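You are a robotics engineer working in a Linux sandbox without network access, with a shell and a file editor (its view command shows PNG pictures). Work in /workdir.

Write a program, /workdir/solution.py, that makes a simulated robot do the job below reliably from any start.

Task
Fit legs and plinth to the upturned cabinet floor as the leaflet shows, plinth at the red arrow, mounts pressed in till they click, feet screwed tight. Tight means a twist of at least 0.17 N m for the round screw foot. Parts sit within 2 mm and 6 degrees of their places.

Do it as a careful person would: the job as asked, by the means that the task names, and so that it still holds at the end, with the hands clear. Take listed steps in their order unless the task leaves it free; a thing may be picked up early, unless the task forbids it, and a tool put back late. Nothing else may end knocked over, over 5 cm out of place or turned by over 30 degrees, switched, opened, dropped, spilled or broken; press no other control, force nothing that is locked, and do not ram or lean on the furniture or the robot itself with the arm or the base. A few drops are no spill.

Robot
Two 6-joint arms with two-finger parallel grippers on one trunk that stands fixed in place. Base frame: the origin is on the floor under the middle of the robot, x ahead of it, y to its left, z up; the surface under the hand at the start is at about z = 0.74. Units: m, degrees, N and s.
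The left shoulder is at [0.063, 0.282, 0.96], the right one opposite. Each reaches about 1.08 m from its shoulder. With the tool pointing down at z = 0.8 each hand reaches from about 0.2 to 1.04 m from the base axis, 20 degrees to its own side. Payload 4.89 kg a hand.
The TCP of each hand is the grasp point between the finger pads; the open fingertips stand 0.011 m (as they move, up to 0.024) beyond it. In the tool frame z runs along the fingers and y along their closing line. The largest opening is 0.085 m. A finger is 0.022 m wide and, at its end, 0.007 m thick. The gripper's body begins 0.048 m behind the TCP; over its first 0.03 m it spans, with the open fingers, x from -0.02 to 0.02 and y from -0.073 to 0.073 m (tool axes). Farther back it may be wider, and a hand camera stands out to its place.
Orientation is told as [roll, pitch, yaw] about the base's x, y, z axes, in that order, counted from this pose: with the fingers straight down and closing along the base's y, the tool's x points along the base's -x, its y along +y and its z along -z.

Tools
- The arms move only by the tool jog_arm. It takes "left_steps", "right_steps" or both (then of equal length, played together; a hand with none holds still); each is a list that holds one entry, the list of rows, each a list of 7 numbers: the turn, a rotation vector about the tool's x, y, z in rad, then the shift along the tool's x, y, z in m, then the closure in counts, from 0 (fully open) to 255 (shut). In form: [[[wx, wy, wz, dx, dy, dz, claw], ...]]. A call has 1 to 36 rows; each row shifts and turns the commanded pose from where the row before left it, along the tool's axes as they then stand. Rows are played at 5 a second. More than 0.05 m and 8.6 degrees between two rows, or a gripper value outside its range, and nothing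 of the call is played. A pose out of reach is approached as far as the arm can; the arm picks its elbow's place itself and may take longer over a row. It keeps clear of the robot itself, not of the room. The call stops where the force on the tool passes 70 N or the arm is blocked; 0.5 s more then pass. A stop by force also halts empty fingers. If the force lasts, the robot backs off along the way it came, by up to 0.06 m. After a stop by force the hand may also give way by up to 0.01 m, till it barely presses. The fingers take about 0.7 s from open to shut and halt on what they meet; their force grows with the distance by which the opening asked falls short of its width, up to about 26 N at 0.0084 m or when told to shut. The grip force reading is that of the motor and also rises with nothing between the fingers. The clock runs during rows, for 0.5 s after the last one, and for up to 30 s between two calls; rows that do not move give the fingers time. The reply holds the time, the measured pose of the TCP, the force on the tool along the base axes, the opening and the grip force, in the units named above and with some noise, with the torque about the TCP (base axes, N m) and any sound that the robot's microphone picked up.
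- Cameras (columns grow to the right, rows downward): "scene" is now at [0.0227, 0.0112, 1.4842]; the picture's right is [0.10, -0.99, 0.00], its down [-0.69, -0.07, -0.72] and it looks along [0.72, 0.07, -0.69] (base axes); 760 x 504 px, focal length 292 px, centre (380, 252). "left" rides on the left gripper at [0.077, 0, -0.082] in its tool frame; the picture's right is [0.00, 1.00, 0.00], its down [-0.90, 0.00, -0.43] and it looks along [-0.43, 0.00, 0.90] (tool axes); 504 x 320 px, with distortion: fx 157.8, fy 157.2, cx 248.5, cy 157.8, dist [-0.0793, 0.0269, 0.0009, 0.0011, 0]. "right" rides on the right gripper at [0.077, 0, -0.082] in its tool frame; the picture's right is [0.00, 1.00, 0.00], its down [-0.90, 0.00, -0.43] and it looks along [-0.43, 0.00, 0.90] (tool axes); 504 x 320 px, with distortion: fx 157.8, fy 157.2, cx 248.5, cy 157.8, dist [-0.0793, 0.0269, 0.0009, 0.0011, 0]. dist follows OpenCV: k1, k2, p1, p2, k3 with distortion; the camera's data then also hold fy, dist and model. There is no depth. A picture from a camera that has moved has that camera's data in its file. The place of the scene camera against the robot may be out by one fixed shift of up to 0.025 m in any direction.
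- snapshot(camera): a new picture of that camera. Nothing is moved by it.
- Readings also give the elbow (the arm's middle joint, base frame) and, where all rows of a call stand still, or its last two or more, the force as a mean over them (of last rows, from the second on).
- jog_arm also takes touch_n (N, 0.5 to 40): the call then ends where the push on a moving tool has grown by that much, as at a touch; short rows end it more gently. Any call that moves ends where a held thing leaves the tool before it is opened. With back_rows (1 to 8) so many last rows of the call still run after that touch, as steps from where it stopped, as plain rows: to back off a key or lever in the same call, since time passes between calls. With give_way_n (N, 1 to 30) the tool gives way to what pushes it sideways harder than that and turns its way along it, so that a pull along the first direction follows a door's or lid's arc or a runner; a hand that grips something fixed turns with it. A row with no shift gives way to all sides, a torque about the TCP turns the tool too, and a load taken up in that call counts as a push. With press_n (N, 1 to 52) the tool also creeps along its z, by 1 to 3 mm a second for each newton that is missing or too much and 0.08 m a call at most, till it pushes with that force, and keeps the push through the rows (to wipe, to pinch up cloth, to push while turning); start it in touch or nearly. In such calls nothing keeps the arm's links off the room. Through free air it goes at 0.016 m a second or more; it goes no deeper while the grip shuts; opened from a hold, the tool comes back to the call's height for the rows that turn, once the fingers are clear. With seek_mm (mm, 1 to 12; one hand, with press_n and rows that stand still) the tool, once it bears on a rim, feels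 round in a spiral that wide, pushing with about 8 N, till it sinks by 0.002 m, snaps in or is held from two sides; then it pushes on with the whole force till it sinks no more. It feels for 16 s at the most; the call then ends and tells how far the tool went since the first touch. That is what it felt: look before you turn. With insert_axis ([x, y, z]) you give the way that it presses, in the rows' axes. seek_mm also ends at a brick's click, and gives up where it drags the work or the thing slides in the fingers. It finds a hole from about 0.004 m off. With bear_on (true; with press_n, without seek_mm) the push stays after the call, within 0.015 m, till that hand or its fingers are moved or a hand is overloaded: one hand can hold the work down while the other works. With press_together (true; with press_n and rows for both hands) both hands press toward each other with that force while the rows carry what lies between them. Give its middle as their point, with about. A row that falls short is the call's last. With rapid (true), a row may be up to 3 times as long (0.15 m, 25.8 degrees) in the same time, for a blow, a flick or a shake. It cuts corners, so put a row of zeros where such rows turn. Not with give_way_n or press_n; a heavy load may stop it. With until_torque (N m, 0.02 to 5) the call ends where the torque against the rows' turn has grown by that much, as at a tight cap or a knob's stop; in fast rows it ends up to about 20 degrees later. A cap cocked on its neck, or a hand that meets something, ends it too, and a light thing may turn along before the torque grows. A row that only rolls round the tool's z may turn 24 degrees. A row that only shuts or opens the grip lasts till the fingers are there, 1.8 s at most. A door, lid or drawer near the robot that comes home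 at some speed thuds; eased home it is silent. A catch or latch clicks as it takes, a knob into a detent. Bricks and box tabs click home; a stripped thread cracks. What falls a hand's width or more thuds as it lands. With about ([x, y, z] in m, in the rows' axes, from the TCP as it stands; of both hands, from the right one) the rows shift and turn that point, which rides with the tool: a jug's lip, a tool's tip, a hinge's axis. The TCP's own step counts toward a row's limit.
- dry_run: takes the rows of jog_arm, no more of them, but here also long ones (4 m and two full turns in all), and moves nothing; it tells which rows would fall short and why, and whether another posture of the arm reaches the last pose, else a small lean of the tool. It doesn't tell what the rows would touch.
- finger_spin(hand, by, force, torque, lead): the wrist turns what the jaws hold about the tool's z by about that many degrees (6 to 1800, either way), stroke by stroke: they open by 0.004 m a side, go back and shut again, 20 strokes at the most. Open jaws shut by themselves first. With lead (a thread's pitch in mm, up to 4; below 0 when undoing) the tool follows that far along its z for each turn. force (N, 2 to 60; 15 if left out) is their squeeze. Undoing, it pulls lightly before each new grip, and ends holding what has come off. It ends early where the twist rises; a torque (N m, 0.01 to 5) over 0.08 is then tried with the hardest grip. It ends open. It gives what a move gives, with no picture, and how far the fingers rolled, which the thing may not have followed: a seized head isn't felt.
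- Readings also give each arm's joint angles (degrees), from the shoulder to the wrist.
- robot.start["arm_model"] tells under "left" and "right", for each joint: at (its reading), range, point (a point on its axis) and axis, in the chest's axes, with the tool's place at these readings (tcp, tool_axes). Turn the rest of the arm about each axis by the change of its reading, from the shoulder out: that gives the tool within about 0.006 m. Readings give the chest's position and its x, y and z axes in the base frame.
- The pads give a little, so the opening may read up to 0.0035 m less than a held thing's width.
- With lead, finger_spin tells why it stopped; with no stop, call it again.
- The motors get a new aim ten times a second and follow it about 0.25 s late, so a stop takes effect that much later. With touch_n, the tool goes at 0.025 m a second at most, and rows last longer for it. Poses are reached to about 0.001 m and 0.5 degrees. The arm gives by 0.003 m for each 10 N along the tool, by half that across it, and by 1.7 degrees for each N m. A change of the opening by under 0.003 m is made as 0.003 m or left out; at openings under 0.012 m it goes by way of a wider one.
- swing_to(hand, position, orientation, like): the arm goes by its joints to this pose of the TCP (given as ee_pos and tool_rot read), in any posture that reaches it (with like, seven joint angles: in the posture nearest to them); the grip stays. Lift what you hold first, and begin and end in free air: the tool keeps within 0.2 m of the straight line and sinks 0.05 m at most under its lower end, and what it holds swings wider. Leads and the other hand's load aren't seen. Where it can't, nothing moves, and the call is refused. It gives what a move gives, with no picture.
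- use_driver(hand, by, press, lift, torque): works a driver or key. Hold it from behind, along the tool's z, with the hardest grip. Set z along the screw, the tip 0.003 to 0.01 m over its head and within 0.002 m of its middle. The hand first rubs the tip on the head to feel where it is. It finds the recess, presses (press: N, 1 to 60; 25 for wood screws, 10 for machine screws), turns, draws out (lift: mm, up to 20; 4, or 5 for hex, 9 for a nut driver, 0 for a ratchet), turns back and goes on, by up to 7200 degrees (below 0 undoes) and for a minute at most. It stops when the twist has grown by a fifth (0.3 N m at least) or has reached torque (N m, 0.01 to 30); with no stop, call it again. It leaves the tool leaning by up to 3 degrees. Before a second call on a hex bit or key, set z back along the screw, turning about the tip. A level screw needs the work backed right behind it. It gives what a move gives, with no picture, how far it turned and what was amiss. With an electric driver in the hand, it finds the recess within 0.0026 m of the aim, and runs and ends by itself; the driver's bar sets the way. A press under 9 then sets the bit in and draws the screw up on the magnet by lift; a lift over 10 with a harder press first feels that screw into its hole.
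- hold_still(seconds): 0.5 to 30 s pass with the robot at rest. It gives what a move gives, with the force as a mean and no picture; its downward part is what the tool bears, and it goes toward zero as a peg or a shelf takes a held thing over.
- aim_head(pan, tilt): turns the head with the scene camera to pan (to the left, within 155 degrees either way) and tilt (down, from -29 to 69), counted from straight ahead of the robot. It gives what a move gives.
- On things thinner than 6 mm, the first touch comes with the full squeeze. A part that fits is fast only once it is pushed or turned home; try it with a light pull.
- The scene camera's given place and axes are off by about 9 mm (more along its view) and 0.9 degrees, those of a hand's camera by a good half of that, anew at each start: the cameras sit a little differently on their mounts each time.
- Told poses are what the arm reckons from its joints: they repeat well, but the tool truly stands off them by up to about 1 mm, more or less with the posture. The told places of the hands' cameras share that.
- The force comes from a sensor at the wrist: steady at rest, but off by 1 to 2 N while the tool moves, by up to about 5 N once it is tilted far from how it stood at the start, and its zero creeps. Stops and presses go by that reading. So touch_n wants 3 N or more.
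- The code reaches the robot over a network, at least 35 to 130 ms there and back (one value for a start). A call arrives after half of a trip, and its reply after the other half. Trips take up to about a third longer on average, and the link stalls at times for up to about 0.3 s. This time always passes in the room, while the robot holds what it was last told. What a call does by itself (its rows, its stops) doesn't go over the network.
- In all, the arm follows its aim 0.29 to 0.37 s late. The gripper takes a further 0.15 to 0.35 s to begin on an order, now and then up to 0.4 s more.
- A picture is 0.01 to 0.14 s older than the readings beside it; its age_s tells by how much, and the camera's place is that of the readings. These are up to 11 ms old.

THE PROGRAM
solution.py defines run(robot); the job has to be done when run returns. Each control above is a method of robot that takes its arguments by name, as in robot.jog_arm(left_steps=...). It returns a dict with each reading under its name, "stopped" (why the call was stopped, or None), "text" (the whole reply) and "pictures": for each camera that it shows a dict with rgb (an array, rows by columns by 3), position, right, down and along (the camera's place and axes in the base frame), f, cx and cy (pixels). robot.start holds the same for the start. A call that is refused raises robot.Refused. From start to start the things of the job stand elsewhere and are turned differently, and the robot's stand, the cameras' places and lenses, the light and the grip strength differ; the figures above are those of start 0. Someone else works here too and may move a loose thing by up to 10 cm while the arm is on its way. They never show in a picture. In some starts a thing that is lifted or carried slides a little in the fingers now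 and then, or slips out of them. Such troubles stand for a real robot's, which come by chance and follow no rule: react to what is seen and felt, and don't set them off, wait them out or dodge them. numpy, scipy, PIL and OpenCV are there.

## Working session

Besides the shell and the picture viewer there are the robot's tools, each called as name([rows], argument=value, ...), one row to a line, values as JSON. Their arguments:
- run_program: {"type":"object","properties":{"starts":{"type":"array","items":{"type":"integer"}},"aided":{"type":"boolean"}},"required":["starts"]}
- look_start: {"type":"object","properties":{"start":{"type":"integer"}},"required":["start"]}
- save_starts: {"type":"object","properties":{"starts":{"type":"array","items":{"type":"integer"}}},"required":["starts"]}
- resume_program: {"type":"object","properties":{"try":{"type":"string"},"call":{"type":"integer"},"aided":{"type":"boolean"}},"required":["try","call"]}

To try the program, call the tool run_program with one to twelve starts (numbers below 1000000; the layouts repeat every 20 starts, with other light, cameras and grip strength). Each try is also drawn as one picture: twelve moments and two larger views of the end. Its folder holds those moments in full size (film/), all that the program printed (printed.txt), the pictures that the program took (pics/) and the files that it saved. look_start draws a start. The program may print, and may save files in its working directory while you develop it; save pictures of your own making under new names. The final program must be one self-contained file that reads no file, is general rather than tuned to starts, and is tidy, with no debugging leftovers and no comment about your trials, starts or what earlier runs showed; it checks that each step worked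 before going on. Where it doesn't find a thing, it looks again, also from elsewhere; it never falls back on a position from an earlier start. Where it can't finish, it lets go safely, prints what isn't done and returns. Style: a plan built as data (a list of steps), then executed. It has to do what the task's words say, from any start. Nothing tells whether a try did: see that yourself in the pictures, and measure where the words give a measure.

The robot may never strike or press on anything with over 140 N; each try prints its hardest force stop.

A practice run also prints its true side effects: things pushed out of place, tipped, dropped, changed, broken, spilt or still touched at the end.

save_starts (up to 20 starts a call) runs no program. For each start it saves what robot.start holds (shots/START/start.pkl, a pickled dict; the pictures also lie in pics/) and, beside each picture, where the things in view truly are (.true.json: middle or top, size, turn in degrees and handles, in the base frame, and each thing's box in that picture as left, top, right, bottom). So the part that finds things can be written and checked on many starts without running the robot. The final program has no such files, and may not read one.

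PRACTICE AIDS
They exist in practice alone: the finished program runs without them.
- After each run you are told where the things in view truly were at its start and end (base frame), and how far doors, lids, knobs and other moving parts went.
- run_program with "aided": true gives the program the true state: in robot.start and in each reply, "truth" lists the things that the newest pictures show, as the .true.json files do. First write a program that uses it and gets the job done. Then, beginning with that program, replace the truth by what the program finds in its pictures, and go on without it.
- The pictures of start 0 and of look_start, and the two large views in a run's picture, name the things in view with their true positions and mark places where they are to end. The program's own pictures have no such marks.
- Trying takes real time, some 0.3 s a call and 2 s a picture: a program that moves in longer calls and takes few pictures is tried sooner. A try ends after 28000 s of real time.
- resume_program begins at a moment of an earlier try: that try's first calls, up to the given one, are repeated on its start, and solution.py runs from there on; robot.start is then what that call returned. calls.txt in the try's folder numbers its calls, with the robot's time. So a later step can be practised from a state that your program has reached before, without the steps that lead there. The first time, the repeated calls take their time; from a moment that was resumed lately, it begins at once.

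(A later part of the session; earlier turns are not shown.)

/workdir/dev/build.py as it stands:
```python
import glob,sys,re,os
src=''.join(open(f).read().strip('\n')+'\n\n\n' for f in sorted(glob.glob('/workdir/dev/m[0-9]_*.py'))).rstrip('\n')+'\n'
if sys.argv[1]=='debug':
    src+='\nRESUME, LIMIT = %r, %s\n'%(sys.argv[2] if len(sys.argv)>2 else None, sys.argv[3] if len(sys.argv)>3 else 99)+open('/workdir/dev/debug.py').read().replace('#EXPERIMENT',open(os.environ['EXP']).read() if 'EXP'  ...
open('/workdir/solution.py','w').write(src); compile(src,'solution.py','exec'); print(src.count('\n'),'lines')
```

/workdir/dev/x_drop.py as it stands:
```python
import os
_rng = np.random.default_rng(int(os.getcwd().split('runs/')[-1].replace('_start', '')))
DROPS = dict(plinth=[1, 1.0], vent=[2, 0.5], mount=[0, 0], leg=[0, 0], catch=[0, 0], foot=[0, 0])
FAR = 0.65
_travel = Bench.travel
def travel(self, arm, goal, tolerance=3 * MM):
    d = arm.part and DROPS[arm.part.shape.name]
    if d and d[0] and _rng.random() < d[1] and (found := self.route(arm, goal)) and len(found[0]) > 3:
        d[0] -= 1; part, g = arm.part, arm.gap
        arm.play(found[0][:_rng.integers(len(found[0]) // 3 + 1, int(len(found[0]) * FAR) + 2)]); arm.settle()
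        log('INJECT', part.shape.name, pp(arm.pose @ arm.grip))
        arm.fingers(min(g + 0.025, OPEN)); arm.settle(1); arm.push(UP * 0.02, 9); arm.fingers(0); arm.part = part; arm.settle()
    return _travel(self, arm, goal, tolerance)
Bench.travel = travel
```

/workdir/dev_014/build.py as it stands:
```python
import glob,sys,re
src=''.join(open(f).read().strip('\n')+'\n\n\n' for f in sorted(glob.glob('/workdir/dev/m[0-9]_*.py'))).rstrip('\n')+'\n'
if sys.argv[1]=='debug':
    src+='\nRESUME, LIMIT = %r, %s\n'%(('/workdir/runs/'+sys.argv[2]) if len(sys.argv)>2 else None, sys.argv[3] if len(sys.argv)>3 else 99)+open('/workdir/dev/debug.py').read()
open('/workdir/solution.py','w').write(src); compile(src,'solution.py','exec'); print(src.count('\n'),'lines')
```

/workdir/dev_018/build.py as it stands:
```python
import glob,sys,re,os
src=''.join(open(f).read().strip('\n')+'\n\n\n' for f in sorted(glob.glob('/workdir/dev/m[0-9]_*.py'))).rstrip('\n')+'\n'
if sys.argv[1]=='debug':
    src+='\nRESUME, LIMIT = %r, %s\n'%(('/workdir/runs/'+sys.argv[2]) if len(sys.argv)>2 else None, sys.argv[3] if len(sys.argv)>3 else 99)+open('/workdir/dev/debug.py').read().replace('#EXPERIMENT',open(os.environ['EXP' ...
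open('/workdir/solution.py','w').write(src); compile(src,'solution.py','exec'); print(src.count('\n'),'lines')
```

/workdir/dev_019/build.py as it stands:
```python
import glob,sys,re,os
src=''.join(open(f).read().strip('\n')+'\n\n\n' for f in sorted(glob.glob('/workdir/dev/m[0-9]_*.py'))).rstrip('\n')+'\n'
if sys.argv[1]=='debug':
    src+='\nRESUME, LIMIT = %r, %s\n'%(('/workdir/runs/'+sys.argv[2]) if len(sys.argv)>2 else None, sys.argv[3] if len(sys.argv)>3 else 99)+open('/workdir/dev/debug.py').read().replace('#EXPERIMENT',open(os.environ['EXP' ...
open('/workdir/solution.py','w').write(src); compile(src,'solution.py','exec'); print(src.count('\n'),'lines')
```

```bash
cd /workdir; sed -i 's/^DROPS = .*/DROPS = dict(plinth=[1, .4], vent=[1, .15], mount=[1, .15], leg=[1, .15], catch=[1, .25], foot=[2, .15])/; s/^FAR = .*/FAR = 0.9/' dev/x_drop.py; EXP=dev/x_drop.py python3 dev/build.py debug; cp -r dev dev_023; du -sh runs; df -h /workdir | tail -1
```

```text
2182 lines
2.7G	runs
/dev/vda        252G  4.4G   77G   6% /
```

run_program(starts=[146,147,148,149,152,157,159,142], aided=true)

```text
start 146: the program ran to its end; ended at 3002 s after 1721 calls; force stops 0; side effects: none; picture: runs/023_start146/film.png
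truly, at the start (base frame, m): upturned cabinet floor middle [0.735, 0.13, 0.75], turned -90.0 degrees; square black leg middle [0.725, 0.344, 0.79], turned -90.0 degrees; square black leg middle [0.725, -0.066, 0.79], turned -177.0 degrees; square black leg middle [0.822, 0.496, 0.789], turned 151.0 degrees; square black leg middle [0.694, -0.13, 0.79], turned -87.0 degrees; orange plinth catch middle [0.625, 0.35, 0.757], turned -90.0 degrees; orange plinth catch middle [0.593, -0.097, 0.757], turned -87.0 degrees; green plinth middle [0.799, -0.176, 0.798], turned -87.0 degrees; silver plinth vent middle [0.871, 0.401, 0.773], turned 38.0 degrees; grey leg mount middle [0.599, 0.604, 0.758], turned -176.0 degrees; grey leg mount middle [0.573, 0.448, 0.763], turned -179.0 degrees; grey leg mount middle [0.6, -0.197, 0.768], turned -87.0 degrees; grey leg mount middle [0.605, -0.291, 0.768], turned -87.0 degrees; round screw foot middle [0.725, 0.538, 0.768], turned -90.0 degrees; round screw foot middle [0.697, 0.44, 0.767], turned -4.0 degrees; round screw foot middle [0.698, -0.208, 0.768], turned -87.0 degrees
truly, at the end (base frame, m): upturned cabinet floor middle [0.734, 0.129, 0.75], turned -90.0 degrees; square black leg middle [0.826, 0.227, 0.808], turned -2.0 degrees; square black leg middle [0.656, 0.03, 0.808], turned -180.0 degrees; square black leg middle [0.656, 0.227, 0.808], turned -179.0 degrees; square black leg middle [0.826, 0.031, 0.808], turned -91.0 degrees; orange plinth catch middle [0.646, 0.03, 0.818], turned -89.0 degrees; orange plinth catch middle [0.646, 0.226, 0.818], turned -88.0 degrees; green plinth middle [0.613, 0.128, 0.809], turned -90.0 degrees; silver plinth vent middle [0.608, 0.129, 0.833], turned 90.0 degrees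; grey leg mount middle [0.826, 0.227, 0.768], turned -90.0 degrees; grey leg mount middle [0.656, 0.031, 0.768], turned -90.0 degrees; grey leg mount middle [0.656, 0.227, 0.768], turned -90.0 degrees; grey leg mount middle [0.826, 0.031, 0.768], turned -90.0 degrees; round screw foot middle [0.826, 0.227, 0.843], turned 64.0 degrees; round screw foot middle [0.656, 0.03, 0.843], turned 155.0 degrees; round screw foot middle [0.826, 0.031, 0.843], turned 112.0 degrees
setback: the mount slipped out of the fingers
mount fitted
mount fitted
mount fitted
mount fitted
setback: the leg slipped out of the fingers
leg fitted
leg fitted
leg fitted
leg fitted
catch fitted
setback: the catch slipped out of the fingers
catch fitted
foot fitted
setback: the foot slipped out of the fingers
setback: the foot slipped out of the fingers
setback: the foot has to be taken another way
foot fitted
foot fitted
foot fitted
plinth fitted
vent fitted

start 147: the program ran to its end; ended at 3074 s after 1757 calls; force stops 0; side effects: none; picture: runs/023_start147/film.png
truly, at the start (base frame, m): upturned cabinet floor middle [0.735, -0.02, 0.75], turned -90.0 degrees; square black leg middle [0.68, 0.215, 0.789], turned -71.0 degrees; square black leg middle [0.735, -0.213, 0.79], turned -94.0 degrees; square black leg middle [0.775, 0.321, 0.789], turned 14.0 degrees; square black leg middle [0.731, -0.281, 0.79], turned -94.0 degrees; orange plinth catch middle [0.572, 0.211, 0.754], turned -69.0 degrees; orange plinth catch middle [0.606, -0.289, 0.757], turned 81.0 degrees; green plinth middle [0.83, -0.339, 0.798], turned -94.0 degrees; silver plinth vent middle [0.895, 0.299, 0.751], turned -95.0 degrees; grey leg mount middle [0.572, 0.416, 0.762], turned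 53.0 degrees; grey leg mount middle [0.569, 0.302, 0.763], turned -156.0 degrees; grey leg mount middle [0.63, -0.356, 0.768], turned 94.0 degrees; grey leg mount middle [0.647, -0.456, 0.767], turned -116.0 degrees; round screw foot middle [0.694, 0.419, 0.767], turned -72.0 degrees; round screw foot middle [0.695, 0.323, 0.767], turned 25.0 degrees; round screw foot middle [0.726, -0.358, 0.768], turned -94.0 degrees
truly, at the end (base frame, m): upturned cabinet floor middle [0.735, -0.021, 0.75], turned -90.0 degrees; square black leg middle [0.657, -0.118, 0.808], turned -90.0 degrees; square black leg middle [0.826, 0.078, 0.808], turned -92.0 degrees; square black leg middle [0.744, -0.072, 0.78], turned -94.0 degrees; square black leg middle [0.656, 0.078, 0.808], turned -90.0 degrees; orange plinth catch middle [0.646, 0.078, 0.818], turned -90.0 degrees; orange plinth catch middle [0.647, -0.118, 0.818], turned -90.0 degrees; green plinth middle [0.614, -0.021, 0.809], turned -90.0 degrees; silver plinth vent middle [0.609, -0.022, 0.833], turned -90.0 degrees; grey leg mount middle [0.826, 0.078, 0.768], turned 89.0 degrees; grey leg mount middle [0.656, 0.077, 0.768], turned -90.0 degrees; grey leg mount middle [0.657, -0.119, 0.768], turned 90.0 degrees; grey leg mount middle [0.827, -0.118, 0.768], turned -90.0 degrees; round screw foot middle [0.826, 0.078, 0.843], turned 111.0 degrees; round screw foot middle [0.656, 0.078, 0.843], turned -176.0 degrees; round screw foot middle [0.746, -0.037, 0.784], turned -38.0 degrees
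mount fitted
mount fitted
mount fitted
mount fitted
leg fitted
leg fitted
setback: the leg slipped out of the fingers
setback: the leg slipped out of the fingers
leg fitted
leg fitted
setback: the catch slipped out of the fingers
catch fitted
catch fitted
foot fitted
setback: the foot slipped out of the fingers
foot fitted
foot fitted
setback: the foot slipped out of the fingers
foot fitted
setback: the plinth slipped out of the fingers
plinth fitted
setback: the vent slipped out of the fingers
vent fitted

start 148: the program ran to its end; ended at 2898 s after 1752 calls; force stops 0; side effects: none; picture: runs/023_start148/film.png
truly, at the start (base frame, m): upturned cabinet floor middle [0.788, -0.036, 0.75], turned -90.0 degrees; square black leg middle [0.775, 0.194, 0.79], turned -90.0 degrees; square black leg middle [0.767, -0.22, 0.79], turned -90.0 degrees; square black leg middle [1.014, 0.378, 0.757], turned -12.0 degrees; square black leg middle [0.767, -0.288, 0.79], turned -90.0 degrees; orange plinth catch middle [0.675, 0.2, 0.757], turned -90.0 degrees; orange plinth catch middle [0.667, -0.25, 0.757], turned -90.0 degrees; green plinth middle [0.869, -0.341, 0.798], turned -90.0 degrees; silver plinth vent middle [0.873, 0.25, 0.774], turned -90.0 degrees; grey leg mount middle [0.619, 0.384, 0.758], turned -85.0 degrees; grey leg mount middle [0.614, 0.282, 0.758], turned 1.0 degrees; grey leg mount middle [0.669, -0.35, 0.768], turned -90.0 degrees; grey leg mount middle [0.668, -0.444, 0.768], turned -90.0 degrees; round screw foot middle [0.753, 0.448, 0.758], turned 127.0 degrees; round screw foot middle [0.782, 0.35, 0.767], turned -78.0 degrees; round screw foot middle [0.807, -0.363, 0.767], turned -104.0 degrees
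truly, at the end (base frame, m): upturned cabinet floor middle [0.784, -0.036, 0.75], turned -91.0 degrees; square black leg middle [0.877, 0.06, 0.808], turned -91.0 degrees; square black leg middle [0.707, 0.063, 0.808], turned 177.0 degrees; square black leg middle [0.874, -0.136, 0.808], turned 178.0 degrees; square black leg middle [0.704, -0.133, 0.808], turned -93.0 degrees; orange plinth catch middle [0.694, -0.132, 0.818], turned -93.0 degrees; orange plinth catch middle [0.698, 0.064, 0.818], turned 87.0 degrees; green plinth middle [0.869, -0.34, 0.798], turned -90.0 degrees; silver plinth vent middle [0.873, 0.25, 0.774], turned -90.0 degrees; grey leg mount middle [0.704, -0.133, 0.768], turned -91.0 degrees; grey leg mount middle [0.877, 0.06, 0.768], turned 89.0 degrees; grey leg mount middle [0.707, 0.063, 0.768], turned -91.0 degrees; grey leg mount middle [0.874, -0.136, 0.768], turned -91.0 degrees; round screw foot middle [0.753, 0.448, 0.758], turned 127.0 degrees; round screw foot middle [0.704, -0.133, 0.843], turned 3.0 degrees; round screw foot middle [0.874, -0.136, 0.843], turned 63.0 degrees
mount fitted
setback: the mount slipped out of the fingers
mount fitted
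mount fitted
mount fitted
leg fitted
leg fitted
setback: the leg slipped out of the fingers
leg fitted
setback: the leg is no longer where it was
leg fitted
setback: the catch slipped out of the fingers
catch fitted
catch fitted
foot fitted
setback: the foot slipped out of the fingers
foot fitted
setback: the fingers did not get round the part
foot fitted
setback: the fingers did not get round the part
setback: the fingers did not get round the part
setback: the fingers did not get round the part
setback: the fingers did not get round the part
lution.py", line 1894, in fit
    self.place(step, seats)
    ~~~~~~~~~~^^^^^^^^^^^^^
  File "solution.py", line 1771, in place
    arm, seat = self.fetch(step, seats)
                ~~~~~~~~~~^^^^^^^^^^^^^
  File "solution.py", line 2068, in g
    try: r = f(self, *a, **k)
             ~^^^^^^^^^^^^^^^
  File "solution.py", line 1650, in fetch
    self.take(arm, tool, GRASPS[shape].widths[grasp])
    ~~~~~~~~~^^^^^^^^^^^^^^^^^^^^^^^^^^^^^^^^^^^^^^^^
  File "solution.py", line 2072, in g
    if STATE[str(e)] > (1 if 'to be found' in str(e) else 5): raise SystemError('given up')
                                                              ^^^^^^^^^^^^^^^^^^^^^^^^^^^^^
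SystemError: given up

start 149: the program ran to its end; ended at 2263 s after 1290 calls; force stops 0; side effects: none; picture: runs/023_start149/film.png
truly, at the start (base frame, m): upturned cabinet floor middle [0.786, -0.029, 0.75], turned -90.0 degrees; square black leg middle [0.775, 0.194, 0.79], turned -90.0 degrees; square black leg middle [0.737, -0.219, 0.79], turned -87.0 degrees; square black leg middle [1.003, 0.333, 0.757], turned -10.0 degrees; square black leg middle [0.782, -0.294, 0.789], turned 104.0 degrees; orange plinth catch middle [0.675, 0.2, 0.757], turned -90.0 degrees; orange plinth catch middle [0.639, -0.255, 0.757], turned -87.0 degrees; green plinth middle [0.847, -0.332, 0.798], turned -87.0 degrees; silver plinth vent middle [0.873, 0.25, 0.774], turned -90.0 degrees; grey leg mount middle [0.622, 0.4, 0.758], turned -88.0 degrees; grey leg mount middle [0.604, 0.329, 0.763], turned -91.0 degrees; grey leg mount middle [0.647, -0.355, 0.768], turned -87.0 degrees; grey leg mount middle [0.653, -0.448, 0.768], turned -87.0 degrees; round screw foot middle [0.807, 0.448, 0.757], turned -30.0 degrees; round screw foot middle [0.808, 0.307, 0.767], turned -7.0 degrees; round screw foot middle [0.746, -0.365, 0.768], turned -87.0 degrees
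truly, at the end (base frame, m): upturned cabinet floor middle [0.786, -0.029, 0.75], turned -90.0 degrees; square black leg middle [0.878, 0.069, 0.808], turned -92.0 degrees; square black leg middle [0.708, 0.069, 0.808], turned -90.0 degrees; square black leg middle [0.878, -0.127, 0.808], turned 179.0 degrees; square black leg middle [0.708, -0.127, 0.808], turned 90.0 degrees; orange plinth catch middle [0.698, -0.126, 0.818], turned -90.0 degrees; orange plinth catch middle [0.699, 0.069, 0.818], turned -90.0 degrees; green plinth middle [0.665, -0.029, 0.809], turned -90.0 degrees; silver plinth vent middle [0.66, -0.029, 0.833], turned -90.0 degrees; grey leg mount middle [0.878, 0.069, 0.768], turned -90.0 degrees; grey leg mount middle [0.878, -0.127, 0.768], turned 90.0 degrees; grey leg mount middle [0.708, 0.069, 0.768], turned -90.0 degrees; grey leg mount middle [0.708, -0.127, 0.768], turned -89.0 degrees; round screw foot middle [0.708, 0.069, 0.843], turned -34.0 degrees; round screw foot middle [0.878, 0.069, 0.843], turned 93.0 degrees; round screw foot middle [0.708, -0.127, 0.843], turned 86.0 degrees
mount fitted
mount fitted
mount fitted
mount fitted
leg fitted
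leg fitted
leg fitted
leg fitted
catch fitted
catch fitted
foot fitted
foot fitted
foot fitted
foot fitted
plinth fitted
setback: the vent slipped out of the fingers
vent fitted

start 152: the program ran to its end; ended at 3843 s after 2277 calls; force stops 0; side effects: none; picture: runs/023_start152/film.png
truly, at the start (base frame, m): upturned cabinet floor middle [0.882, -0.033, 0.75], turned -90.0 degrees; square black leg middle [0.913, 0.203, 0.789], turned -1.0 degrees; square black leg middle [0.911, -0.23, 0.79], turned -165.0 degrees; square black leg middle [1.106, 0.339, 0.757], turned 160.0 degrees; square black leg middle [0.842, -0.256, 0.79], turned -10.0 degrees; orange plinth catch middle [0.736, 0.191, 0.757], turned 78.0 degrees; orange plinth catch middle [0.775, -0.245, 0.757], turned -90.0 degrees; green plinth middle [0.977, -0.335, 0.798], turned -90.0 degrees; silver plinth vent middle [0.973, 0.25, 0.774], turned -90.0 degrees; grey leg mount middle [0.727, 0.384, 0.762], turned -121.0 degrees; grey leg mount middle [0.729, 0.272, 0.762], turned 111.0 degrees; grey leg mount middle [0.777, -0.345, 0.768], turned -90.0 degrees; grey leg mount middle [0.814, -0.458, 0.768], turned 31.0 degrees; round screw foot middle [0.932, 0.361, 0.767], turned 70.0 degrees; round screw foot middle [0.84, 0.32, 0.767], turned -2.0 degrees; round screw foot middle [0.885, -0.331, 0.767], turned 75.0 degrees
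truly, at the end (base frame, m): upturned cabinet floor middle [0.881, -0.034, 0.75], turned -90.0 degrees; square black leg middle [0.973, 0.064, 0.808], turned -2.0 degrees; square black leg middle [0.802, -0.132, 0.808], turned -180.0 degrees; square black leg middle [0.972, -0.132, 0.808], turned 0.0 degrees; square black leg middle [0.803, 0.064, 0.808], turned 0.0 degrees; orange plinth catch middle [0.793, -0.132, 0.818], turned -90.0 degrees; orange plinth catch middle [0.793, 0.064, 0.818], turned 91.0 degrees; green plinth middle [0.76, -0.034, 0.809], turned -90.0 degrees; silver plinth vent middle [0.755, -0.033, 0.833], turned 90.0 degrees; grey leg mount middle [0.803, 0.064, 0.768], turned 90.0 degrees; grey leg mount middle [0.973, 0.064, 0.768], turned -90.0 degrees; grey leg mount middle [0.802, -0.132, 0.768], turned -90.0 degrees; grey leg mount middle [0.972, -0.132, 0.768], turned 90.0 degrees; round screw foot middle [0.972, -0.132, 0.843], turned 175.0 degrees; round screw foot middle [0.803, 0.064, 0.843], turned 163.0 degrees; round screw foot middle [0.973, 0.064, 0.843], turned 28.0 degrees
mount fitted
setback: the mount slipped out of the fingers
mount fitted
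mount fitted
mount fitted
setback: the leg slipped out of the fingers
leg fitted
leg fitted
leg fitted
leg fitted
setback: the catch slipped out of the fingers
catch fitted
catch fitted
foot fitted
foot fitted
setback: the foot is no longer where it was
setback: the foot has to be taken another way
setback: the foot slipped out of the fingers
setback: the foot slipped out of the fingers
foot fitted
foot fitted
plinth fitted
setback: the vent does not go in
vent fitted

start 157: the program ran to its end; ended at 2794 s after 1579 calls; force stops 0; side effects: none; picture: runs/023_start157/film.png
truly, at the start (base frame, m): upturned cabinet floor middle [0.768, 0.02, 0.75], turned -86.0 degrees; square black leg middle [0.813, 0.272, 0.789], turned -92.0 degrees; square black leg middle [0.773, -0.178, 0.79], turned -92.0 degrees; square black leg middle [1.02, 0.392, 0.757], turned -48.0 degrees; square black leg middle [0.771, -0.246, 0.79], turned -92.0 degrees; orange plinth catch middle [0.755, 0.296, 0.757], turned 175.0 degrees; orange plinth catch middle [0.672, -0.204, 0.757], turned -92.0 degrees; green plinth middle [0.872, -0.301, 0.798], turned -92.0 degrees; silver plinth vent middle [0.873, 0.3, 0.774], turned -90.0 degrees; grey leg mount middle [0.714, 0.477, 0.763], turned 89.0 degrees; grey leg mount middle [0.623, 0.334, 0.758], turned -91.0 degrees; grey leg mount middle [0.671, -0.304, 0.768], turned -92.0 degrees; grey leg mount middle [0.667, -0.398, 0.768], turned -92.0 degrees; round screw foot middle [0.803, 0.438, 0.767], turned 5.0 degrees; round screw foot middle [0.9, 0.438, 0.767], turned -130.0 degrees; round screw foot middle [0.768, -0.323, 0.768], turned -92.0 degrees
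truly, at the end (base frame, m): upturned cabinet floor middle [0.769, 0.021, 0.75], turned -86.0 degrees; square black leg middle [0.854, 0.125, 0.808], turned -87.0 degrees; square black leg middle [0.684, 0.113, 0.808], turned 4.0 degrees; square black leg middle [0.867, -0.071, 0.808], turned -87.0 degrees; square black leg middle [0.698, -0.083, 0.808], turned -86.0 degrees; orange plinth catch middle [0.688, -0.083, 0.818], turned -87.0 degrees; orange plinth catch middle [0.675, 0.113, 0.818], turned -86.0 degrees; green plinth middle [0.648, 0.012, 0.809], turned -86.0 degrees; silver plinth vent middle [0.644, 0.012, 0.833], turned -86.0 degrees; grey leg mount middle [0.684, 0.113, 0.768], turned 94.0 degrees; grey leg mount middle [0.854, 0.125, 0.768], turned -86.0 degrees; grey leg mount middle [0.698, -0.083, 0.768], turned -86.0 degrees; grey leg mount middle [0.867, -0.071, 0.768], turned -86.0 degrees; round screw foot middle [0.854, 0.125, 0.843], turned 153.0 degrees; round screw foot middle [0.698, -0.083, 0.843], turned 97.0 degrees; round screw foot middle [0.684, 0.113, 0.843], turned 119.0 degrees
setback: the mount slipped out of the fingers
mount fitted
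mount fitted
mount fitted
mount fitted
leg fitted
leg fitted
setback: the leg slipped out of the fingers
leg fitted
leg fitted
catch fitted
catch fitted
setback: the foot slipped out of the fingers
foot fitted
foot fitted
foot fitted
foot fitted
setback: the plinth slipped out of the fingers
plinth fitted
vent fitted

start 159: the program ran to its end; ended at 2132 s after 1349 calls; force stops 0; side effects: none; picture: runs/023_start159/film.png
truly, at the start (base frame, m): upturned cabinet floor middle [0.881, 0.025, 0.75], turned -92.0 degrees; square black leg middle [0.875, 0.244, 0.79], turned -90.0 degrees; square black leg middle [0.875, -0.165, 0.79], turned -90.0 degrees; square black leg middle [0.938, 0.404, 0.789], turned -112.0 degrees; square black leg middle [0.923, -0.239, 0.789], turned 40.0 degrees; orange plinth catch middle [0.775, 0.25, 0.757], turned -90.0 degrees; orange plinth catch middle [0.775, -0.195, 0.757], turned -90.0 degrees; green plinth middle [0.977, -0.285, 0.798], turned -90.0 degrees; silver plinth vent middle [1.005, 0.296, 0.774], turned 154.0 degrees; grey leg mount middle [0.72, 0.488, 0.758], turned 31.0 degrees; grey leg mount middle [0.728, 0.332, 0.763], turned -109.0 degrees; grey leg mount middle [0.777, -0.295, 0.768], turned -90.0 degrees; grey leg mount middle [0.712, -0.399, 0.763], turned -88.0 degrees; round screw foot middle [1.078, 0.445, 0.758], turned -7.0 degrees; round screw foot middle [0.831, 0.477, 0.767], turned -69.0 degrees; round screw foot middle [0.847, -0.308, 0.767], turned 160.0 degrees
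truly, at the end (base frame, m): upturned cabinet floor middle [0.881, 0.025, 0.75], turned -92.0 degrees; square black leg middle [0.805, 0.125, 0.808], turned -90.0 degrees; square black leg middle [0.902, 0.189, 0.763], turned 90.0 degrees; square black leg middle [0.938, 0.404, 0.789], turned -112.0 degrees; square black leg middle [0.8, -0.071, 0.808], turned 0.0 degrees; orange plinth catch middle [0.775, 0.25, 0.757], turned -90.0 degrees; orange plinth catch middle [0.775, -0.195, 0.757], turned -90.0 degrees; green plinth middle [0.977, -0.285, 0.798], turned -90.0 degrees; silver plinth vent middle [1.005, 0.296, 0.774], turned 154.0 degrees; grey leg mount middle [0.805, 0.125, 0.768], turned 89.0 degrees; grey leg mount middle [0.975, 0.121, 0.768], turned 89.0 degrees; grey leg mount middle [0.8, -0.071, 0.768], turned -92.0 degrees; grey leg mount middle [0.97, -0.075, 0.768], turned 88.0 degrees; round screw foot middle [1.078, 0.445, 0.758], turned -7.0 degrees; round screw foot middle [0.831, 0.477, 0.767], turned -69.0 degrees; round screw foot middle [0.847, -0.308, 0.767], turned 160.0 degrees
mount fitted
setback: the mount slipped out of the fingers
mount fitted
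setback: the mount has to be taken another way
mount fitted
setback: the arm did not get to its place
setback: the mount does not go in
setback: the mount has to be taken another way
mount fitted
leg fitted
setback: the leg slipped out of the fingers
setback: the leg slipped out of the fingers
setback: the leg cannot be got at
setback: the leg cannot be got at
leg fitted
setback: the leg cannot be got at
setback: the leg cannot be got at
setback: the leg cannot be got at
 1894, in fit
    self.place(step, seats)
    ~~~~~~~~~~^^^^^^^^^^^^^
  File "solution.py", line 1771, in place
    arm, seat = self.fetch(step, seats)
                ~~~~~~~~~~^^^^^^^^^^^^^
  File "solution.py", line 2068, in g
    try: r = f(self, *a, **k)
             ~^^^^^^^^^^^^^^^
  File "solution.py", line 1642, in fetch
    grasp, tool, gap = self.best_grasp(arm, part, step, seat)
                       ~~~~~~~~~~~~~~~^^^^^^^^^^^^^^^^^^^^^^^
  File "solution.py", line 2072, in g
    if STATE[str(e)] > (1 if 'to be found' in str(e) else 5): raise SystemError('given up')
                                                              ^^^^^^^^^^^^^^^^^^^^^^^^^^^^^
SystemError: given up

start 142: the program ran to its end; ended at 2936 s after 1708 calls; force stops 0; side effects: none; picture: runs/023_start142/film.png
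truly, at the start (base frame, m): upturned cabinet floor middle [0.747, -0.013, 0.75], turned 177.0 degrees; square black leg middle [0.775, 0.194, 0.79], turned -90.0 degrees; square black leg middle [0.77, -0.224, 0.79], turned -93.0 degrees; square black leg middle [0.872, 0.359, 0.79], turned 106.0 degrees; square black leg middle [0.766, -0.292, 0.79], turned -93.0 degrees; orange plinth catch middle [0.64, 0.218, 0.757], turned 8.0 degrees; orange plinth catch middle [0.668, -0.249, 0.757], turned -93.0 degrees; green plinth middle [0.936, -0.362, 0.796], turned -36.0 degrees; silver plinth vent middle [0.921, 0.475, 0.751], turned 163.0 degrees; grey leg mount middle [0.608, 0.375, 0.763], turned -90.0 degrees; grey leg mount middle [0.714, 0.305, 0.768], turned -7.0 degrees; grey leg mount middle [0.664, -0.349, 0.768], turned -93.0 degrees; grey leg mount middle [0.659, -0.442, 0.768], turned -93.0 degrees; round screw foot middle [0.745, 0.445, 0.758], turned -25.0 degrees; round screw foot middle [0.861, 0.264, 0.767], turned -31.0 degrees; round screw foot middle [0.761, -0.37, 0.768], turned -93.0 degrees
truly, at the end (base frame, m): upturned cabinet floor middle [0.747, -0.013, 0.75], turned 176.0 degrees; square black leg middle [0.644, -0.099, 0.808], turned -95.0 degrees; square black leg middle [0.654, 0.071, 0.808], turned -93.0 degrees; square black leg middle [0.849, 0.059, 0.808], turned -94.0 degrees; square black leg middle [0.839, -0.111, 0.808], turned -96.0 degrees; orange plinth catch middle [0.85, 0.069, 0.818], turned -4.0 degrees; orange plinth catch middle [0.654, 0.081, 0.818], turned 176.0 degrees; green plinth middle [0.754, 0.109, 0.809], turned 176.0 degrees; silver plinth vent middle [0.754, 0.113, 0.833], turned -4.0 degrees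; grey leg mount middle [0.644, -0.099, 0.768], turned 177.0 degrees; grey leg mount middle [0.85, 0.059, 0.768], turned -4.0 degrees; grey leg mount middle [0.839, -0.111, 0.768], turned -4.0 degrees; grey leg mount middle [0.654, 0.071, 0.768], turned -4.0 degrees; round screw foot middle [0.839, -0.111, 0.843], turned -69.0 degrees; round screw foot middle [0.849, 0.059, 0.843], turned 118.0 degrees; round screw foot middle [0.654, 0.071, 0.843], turned 123.0 degrees
mount fitted
mount fitted
mount fitted
mount fitted
leg fitted
setback: the leg slipped out of the fingers
leg fitted
leg fitted
leg fitted
catch fitted
setback: the catch slipped out of the fingers
catch fitted
foot fitted
setback: the foot slipped out of the fingers
setback: the foot slipped out of the fingers
setback: the foot has to be taken another way
setback: the foot does not come tight
foot fitted
foot fitted
foot fitted
plinth fitted
vent fitted
```

```bash
cd /workdir; ls; ls dev; wc -l dev/m*.py; ls runs | tail -20
```

```text
all.txt
data
dev
dev_014
dev_018
dev_019
dev_023
pics
runs
shots
solution.py
start0
__pycache__
base0.py
brief.sh
build.py
cal0.py
col0.py
ctx.sh
debug.py
delta1.pkl
dims.py
exp.py
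floor0.py
lib.py
look.py
m0_head.py
m1_shapes.py
m2_vision.py
m3_find.py
m4_arm.py
m5_bench.py
m6_grasps.py
m7_job.py
m8_plan.py
mont.py
py
sub.py
survey_solution.py
t1.py
t2.py
t_blob.py
t_cal.py
t_det.py
t_drop.py
t_grip0.py
t_ortho.py
t_plan.py
t_sift.py
t_stock.py
t_stock2.py
t_stock3.py
t_tray.py
x_drop.py
x_seek.py
x_small.py
    93 dev/m0_head.py
   214 dev/m1_shapes.py
   434 dev/m2_vision.py
   164 dev/m3_find.py
   205 dev/m4_arm.py
   123 dev/m5_bench.py
   162 dev/m6_grasps.py
   583 dev/m7_job.py
    38 dev/m8_plan.py
    12 dev/mont.py
  2028 total
018_start129
019_start130
019_start131
019_start133
019_start134
019_start135
019_start136
019_start137
019_start138
020_start135
021_start135
022_start135
023_start142
023_start146
023_start147
023_start148
023_start149
023_start152
023_start157
023_start159
```

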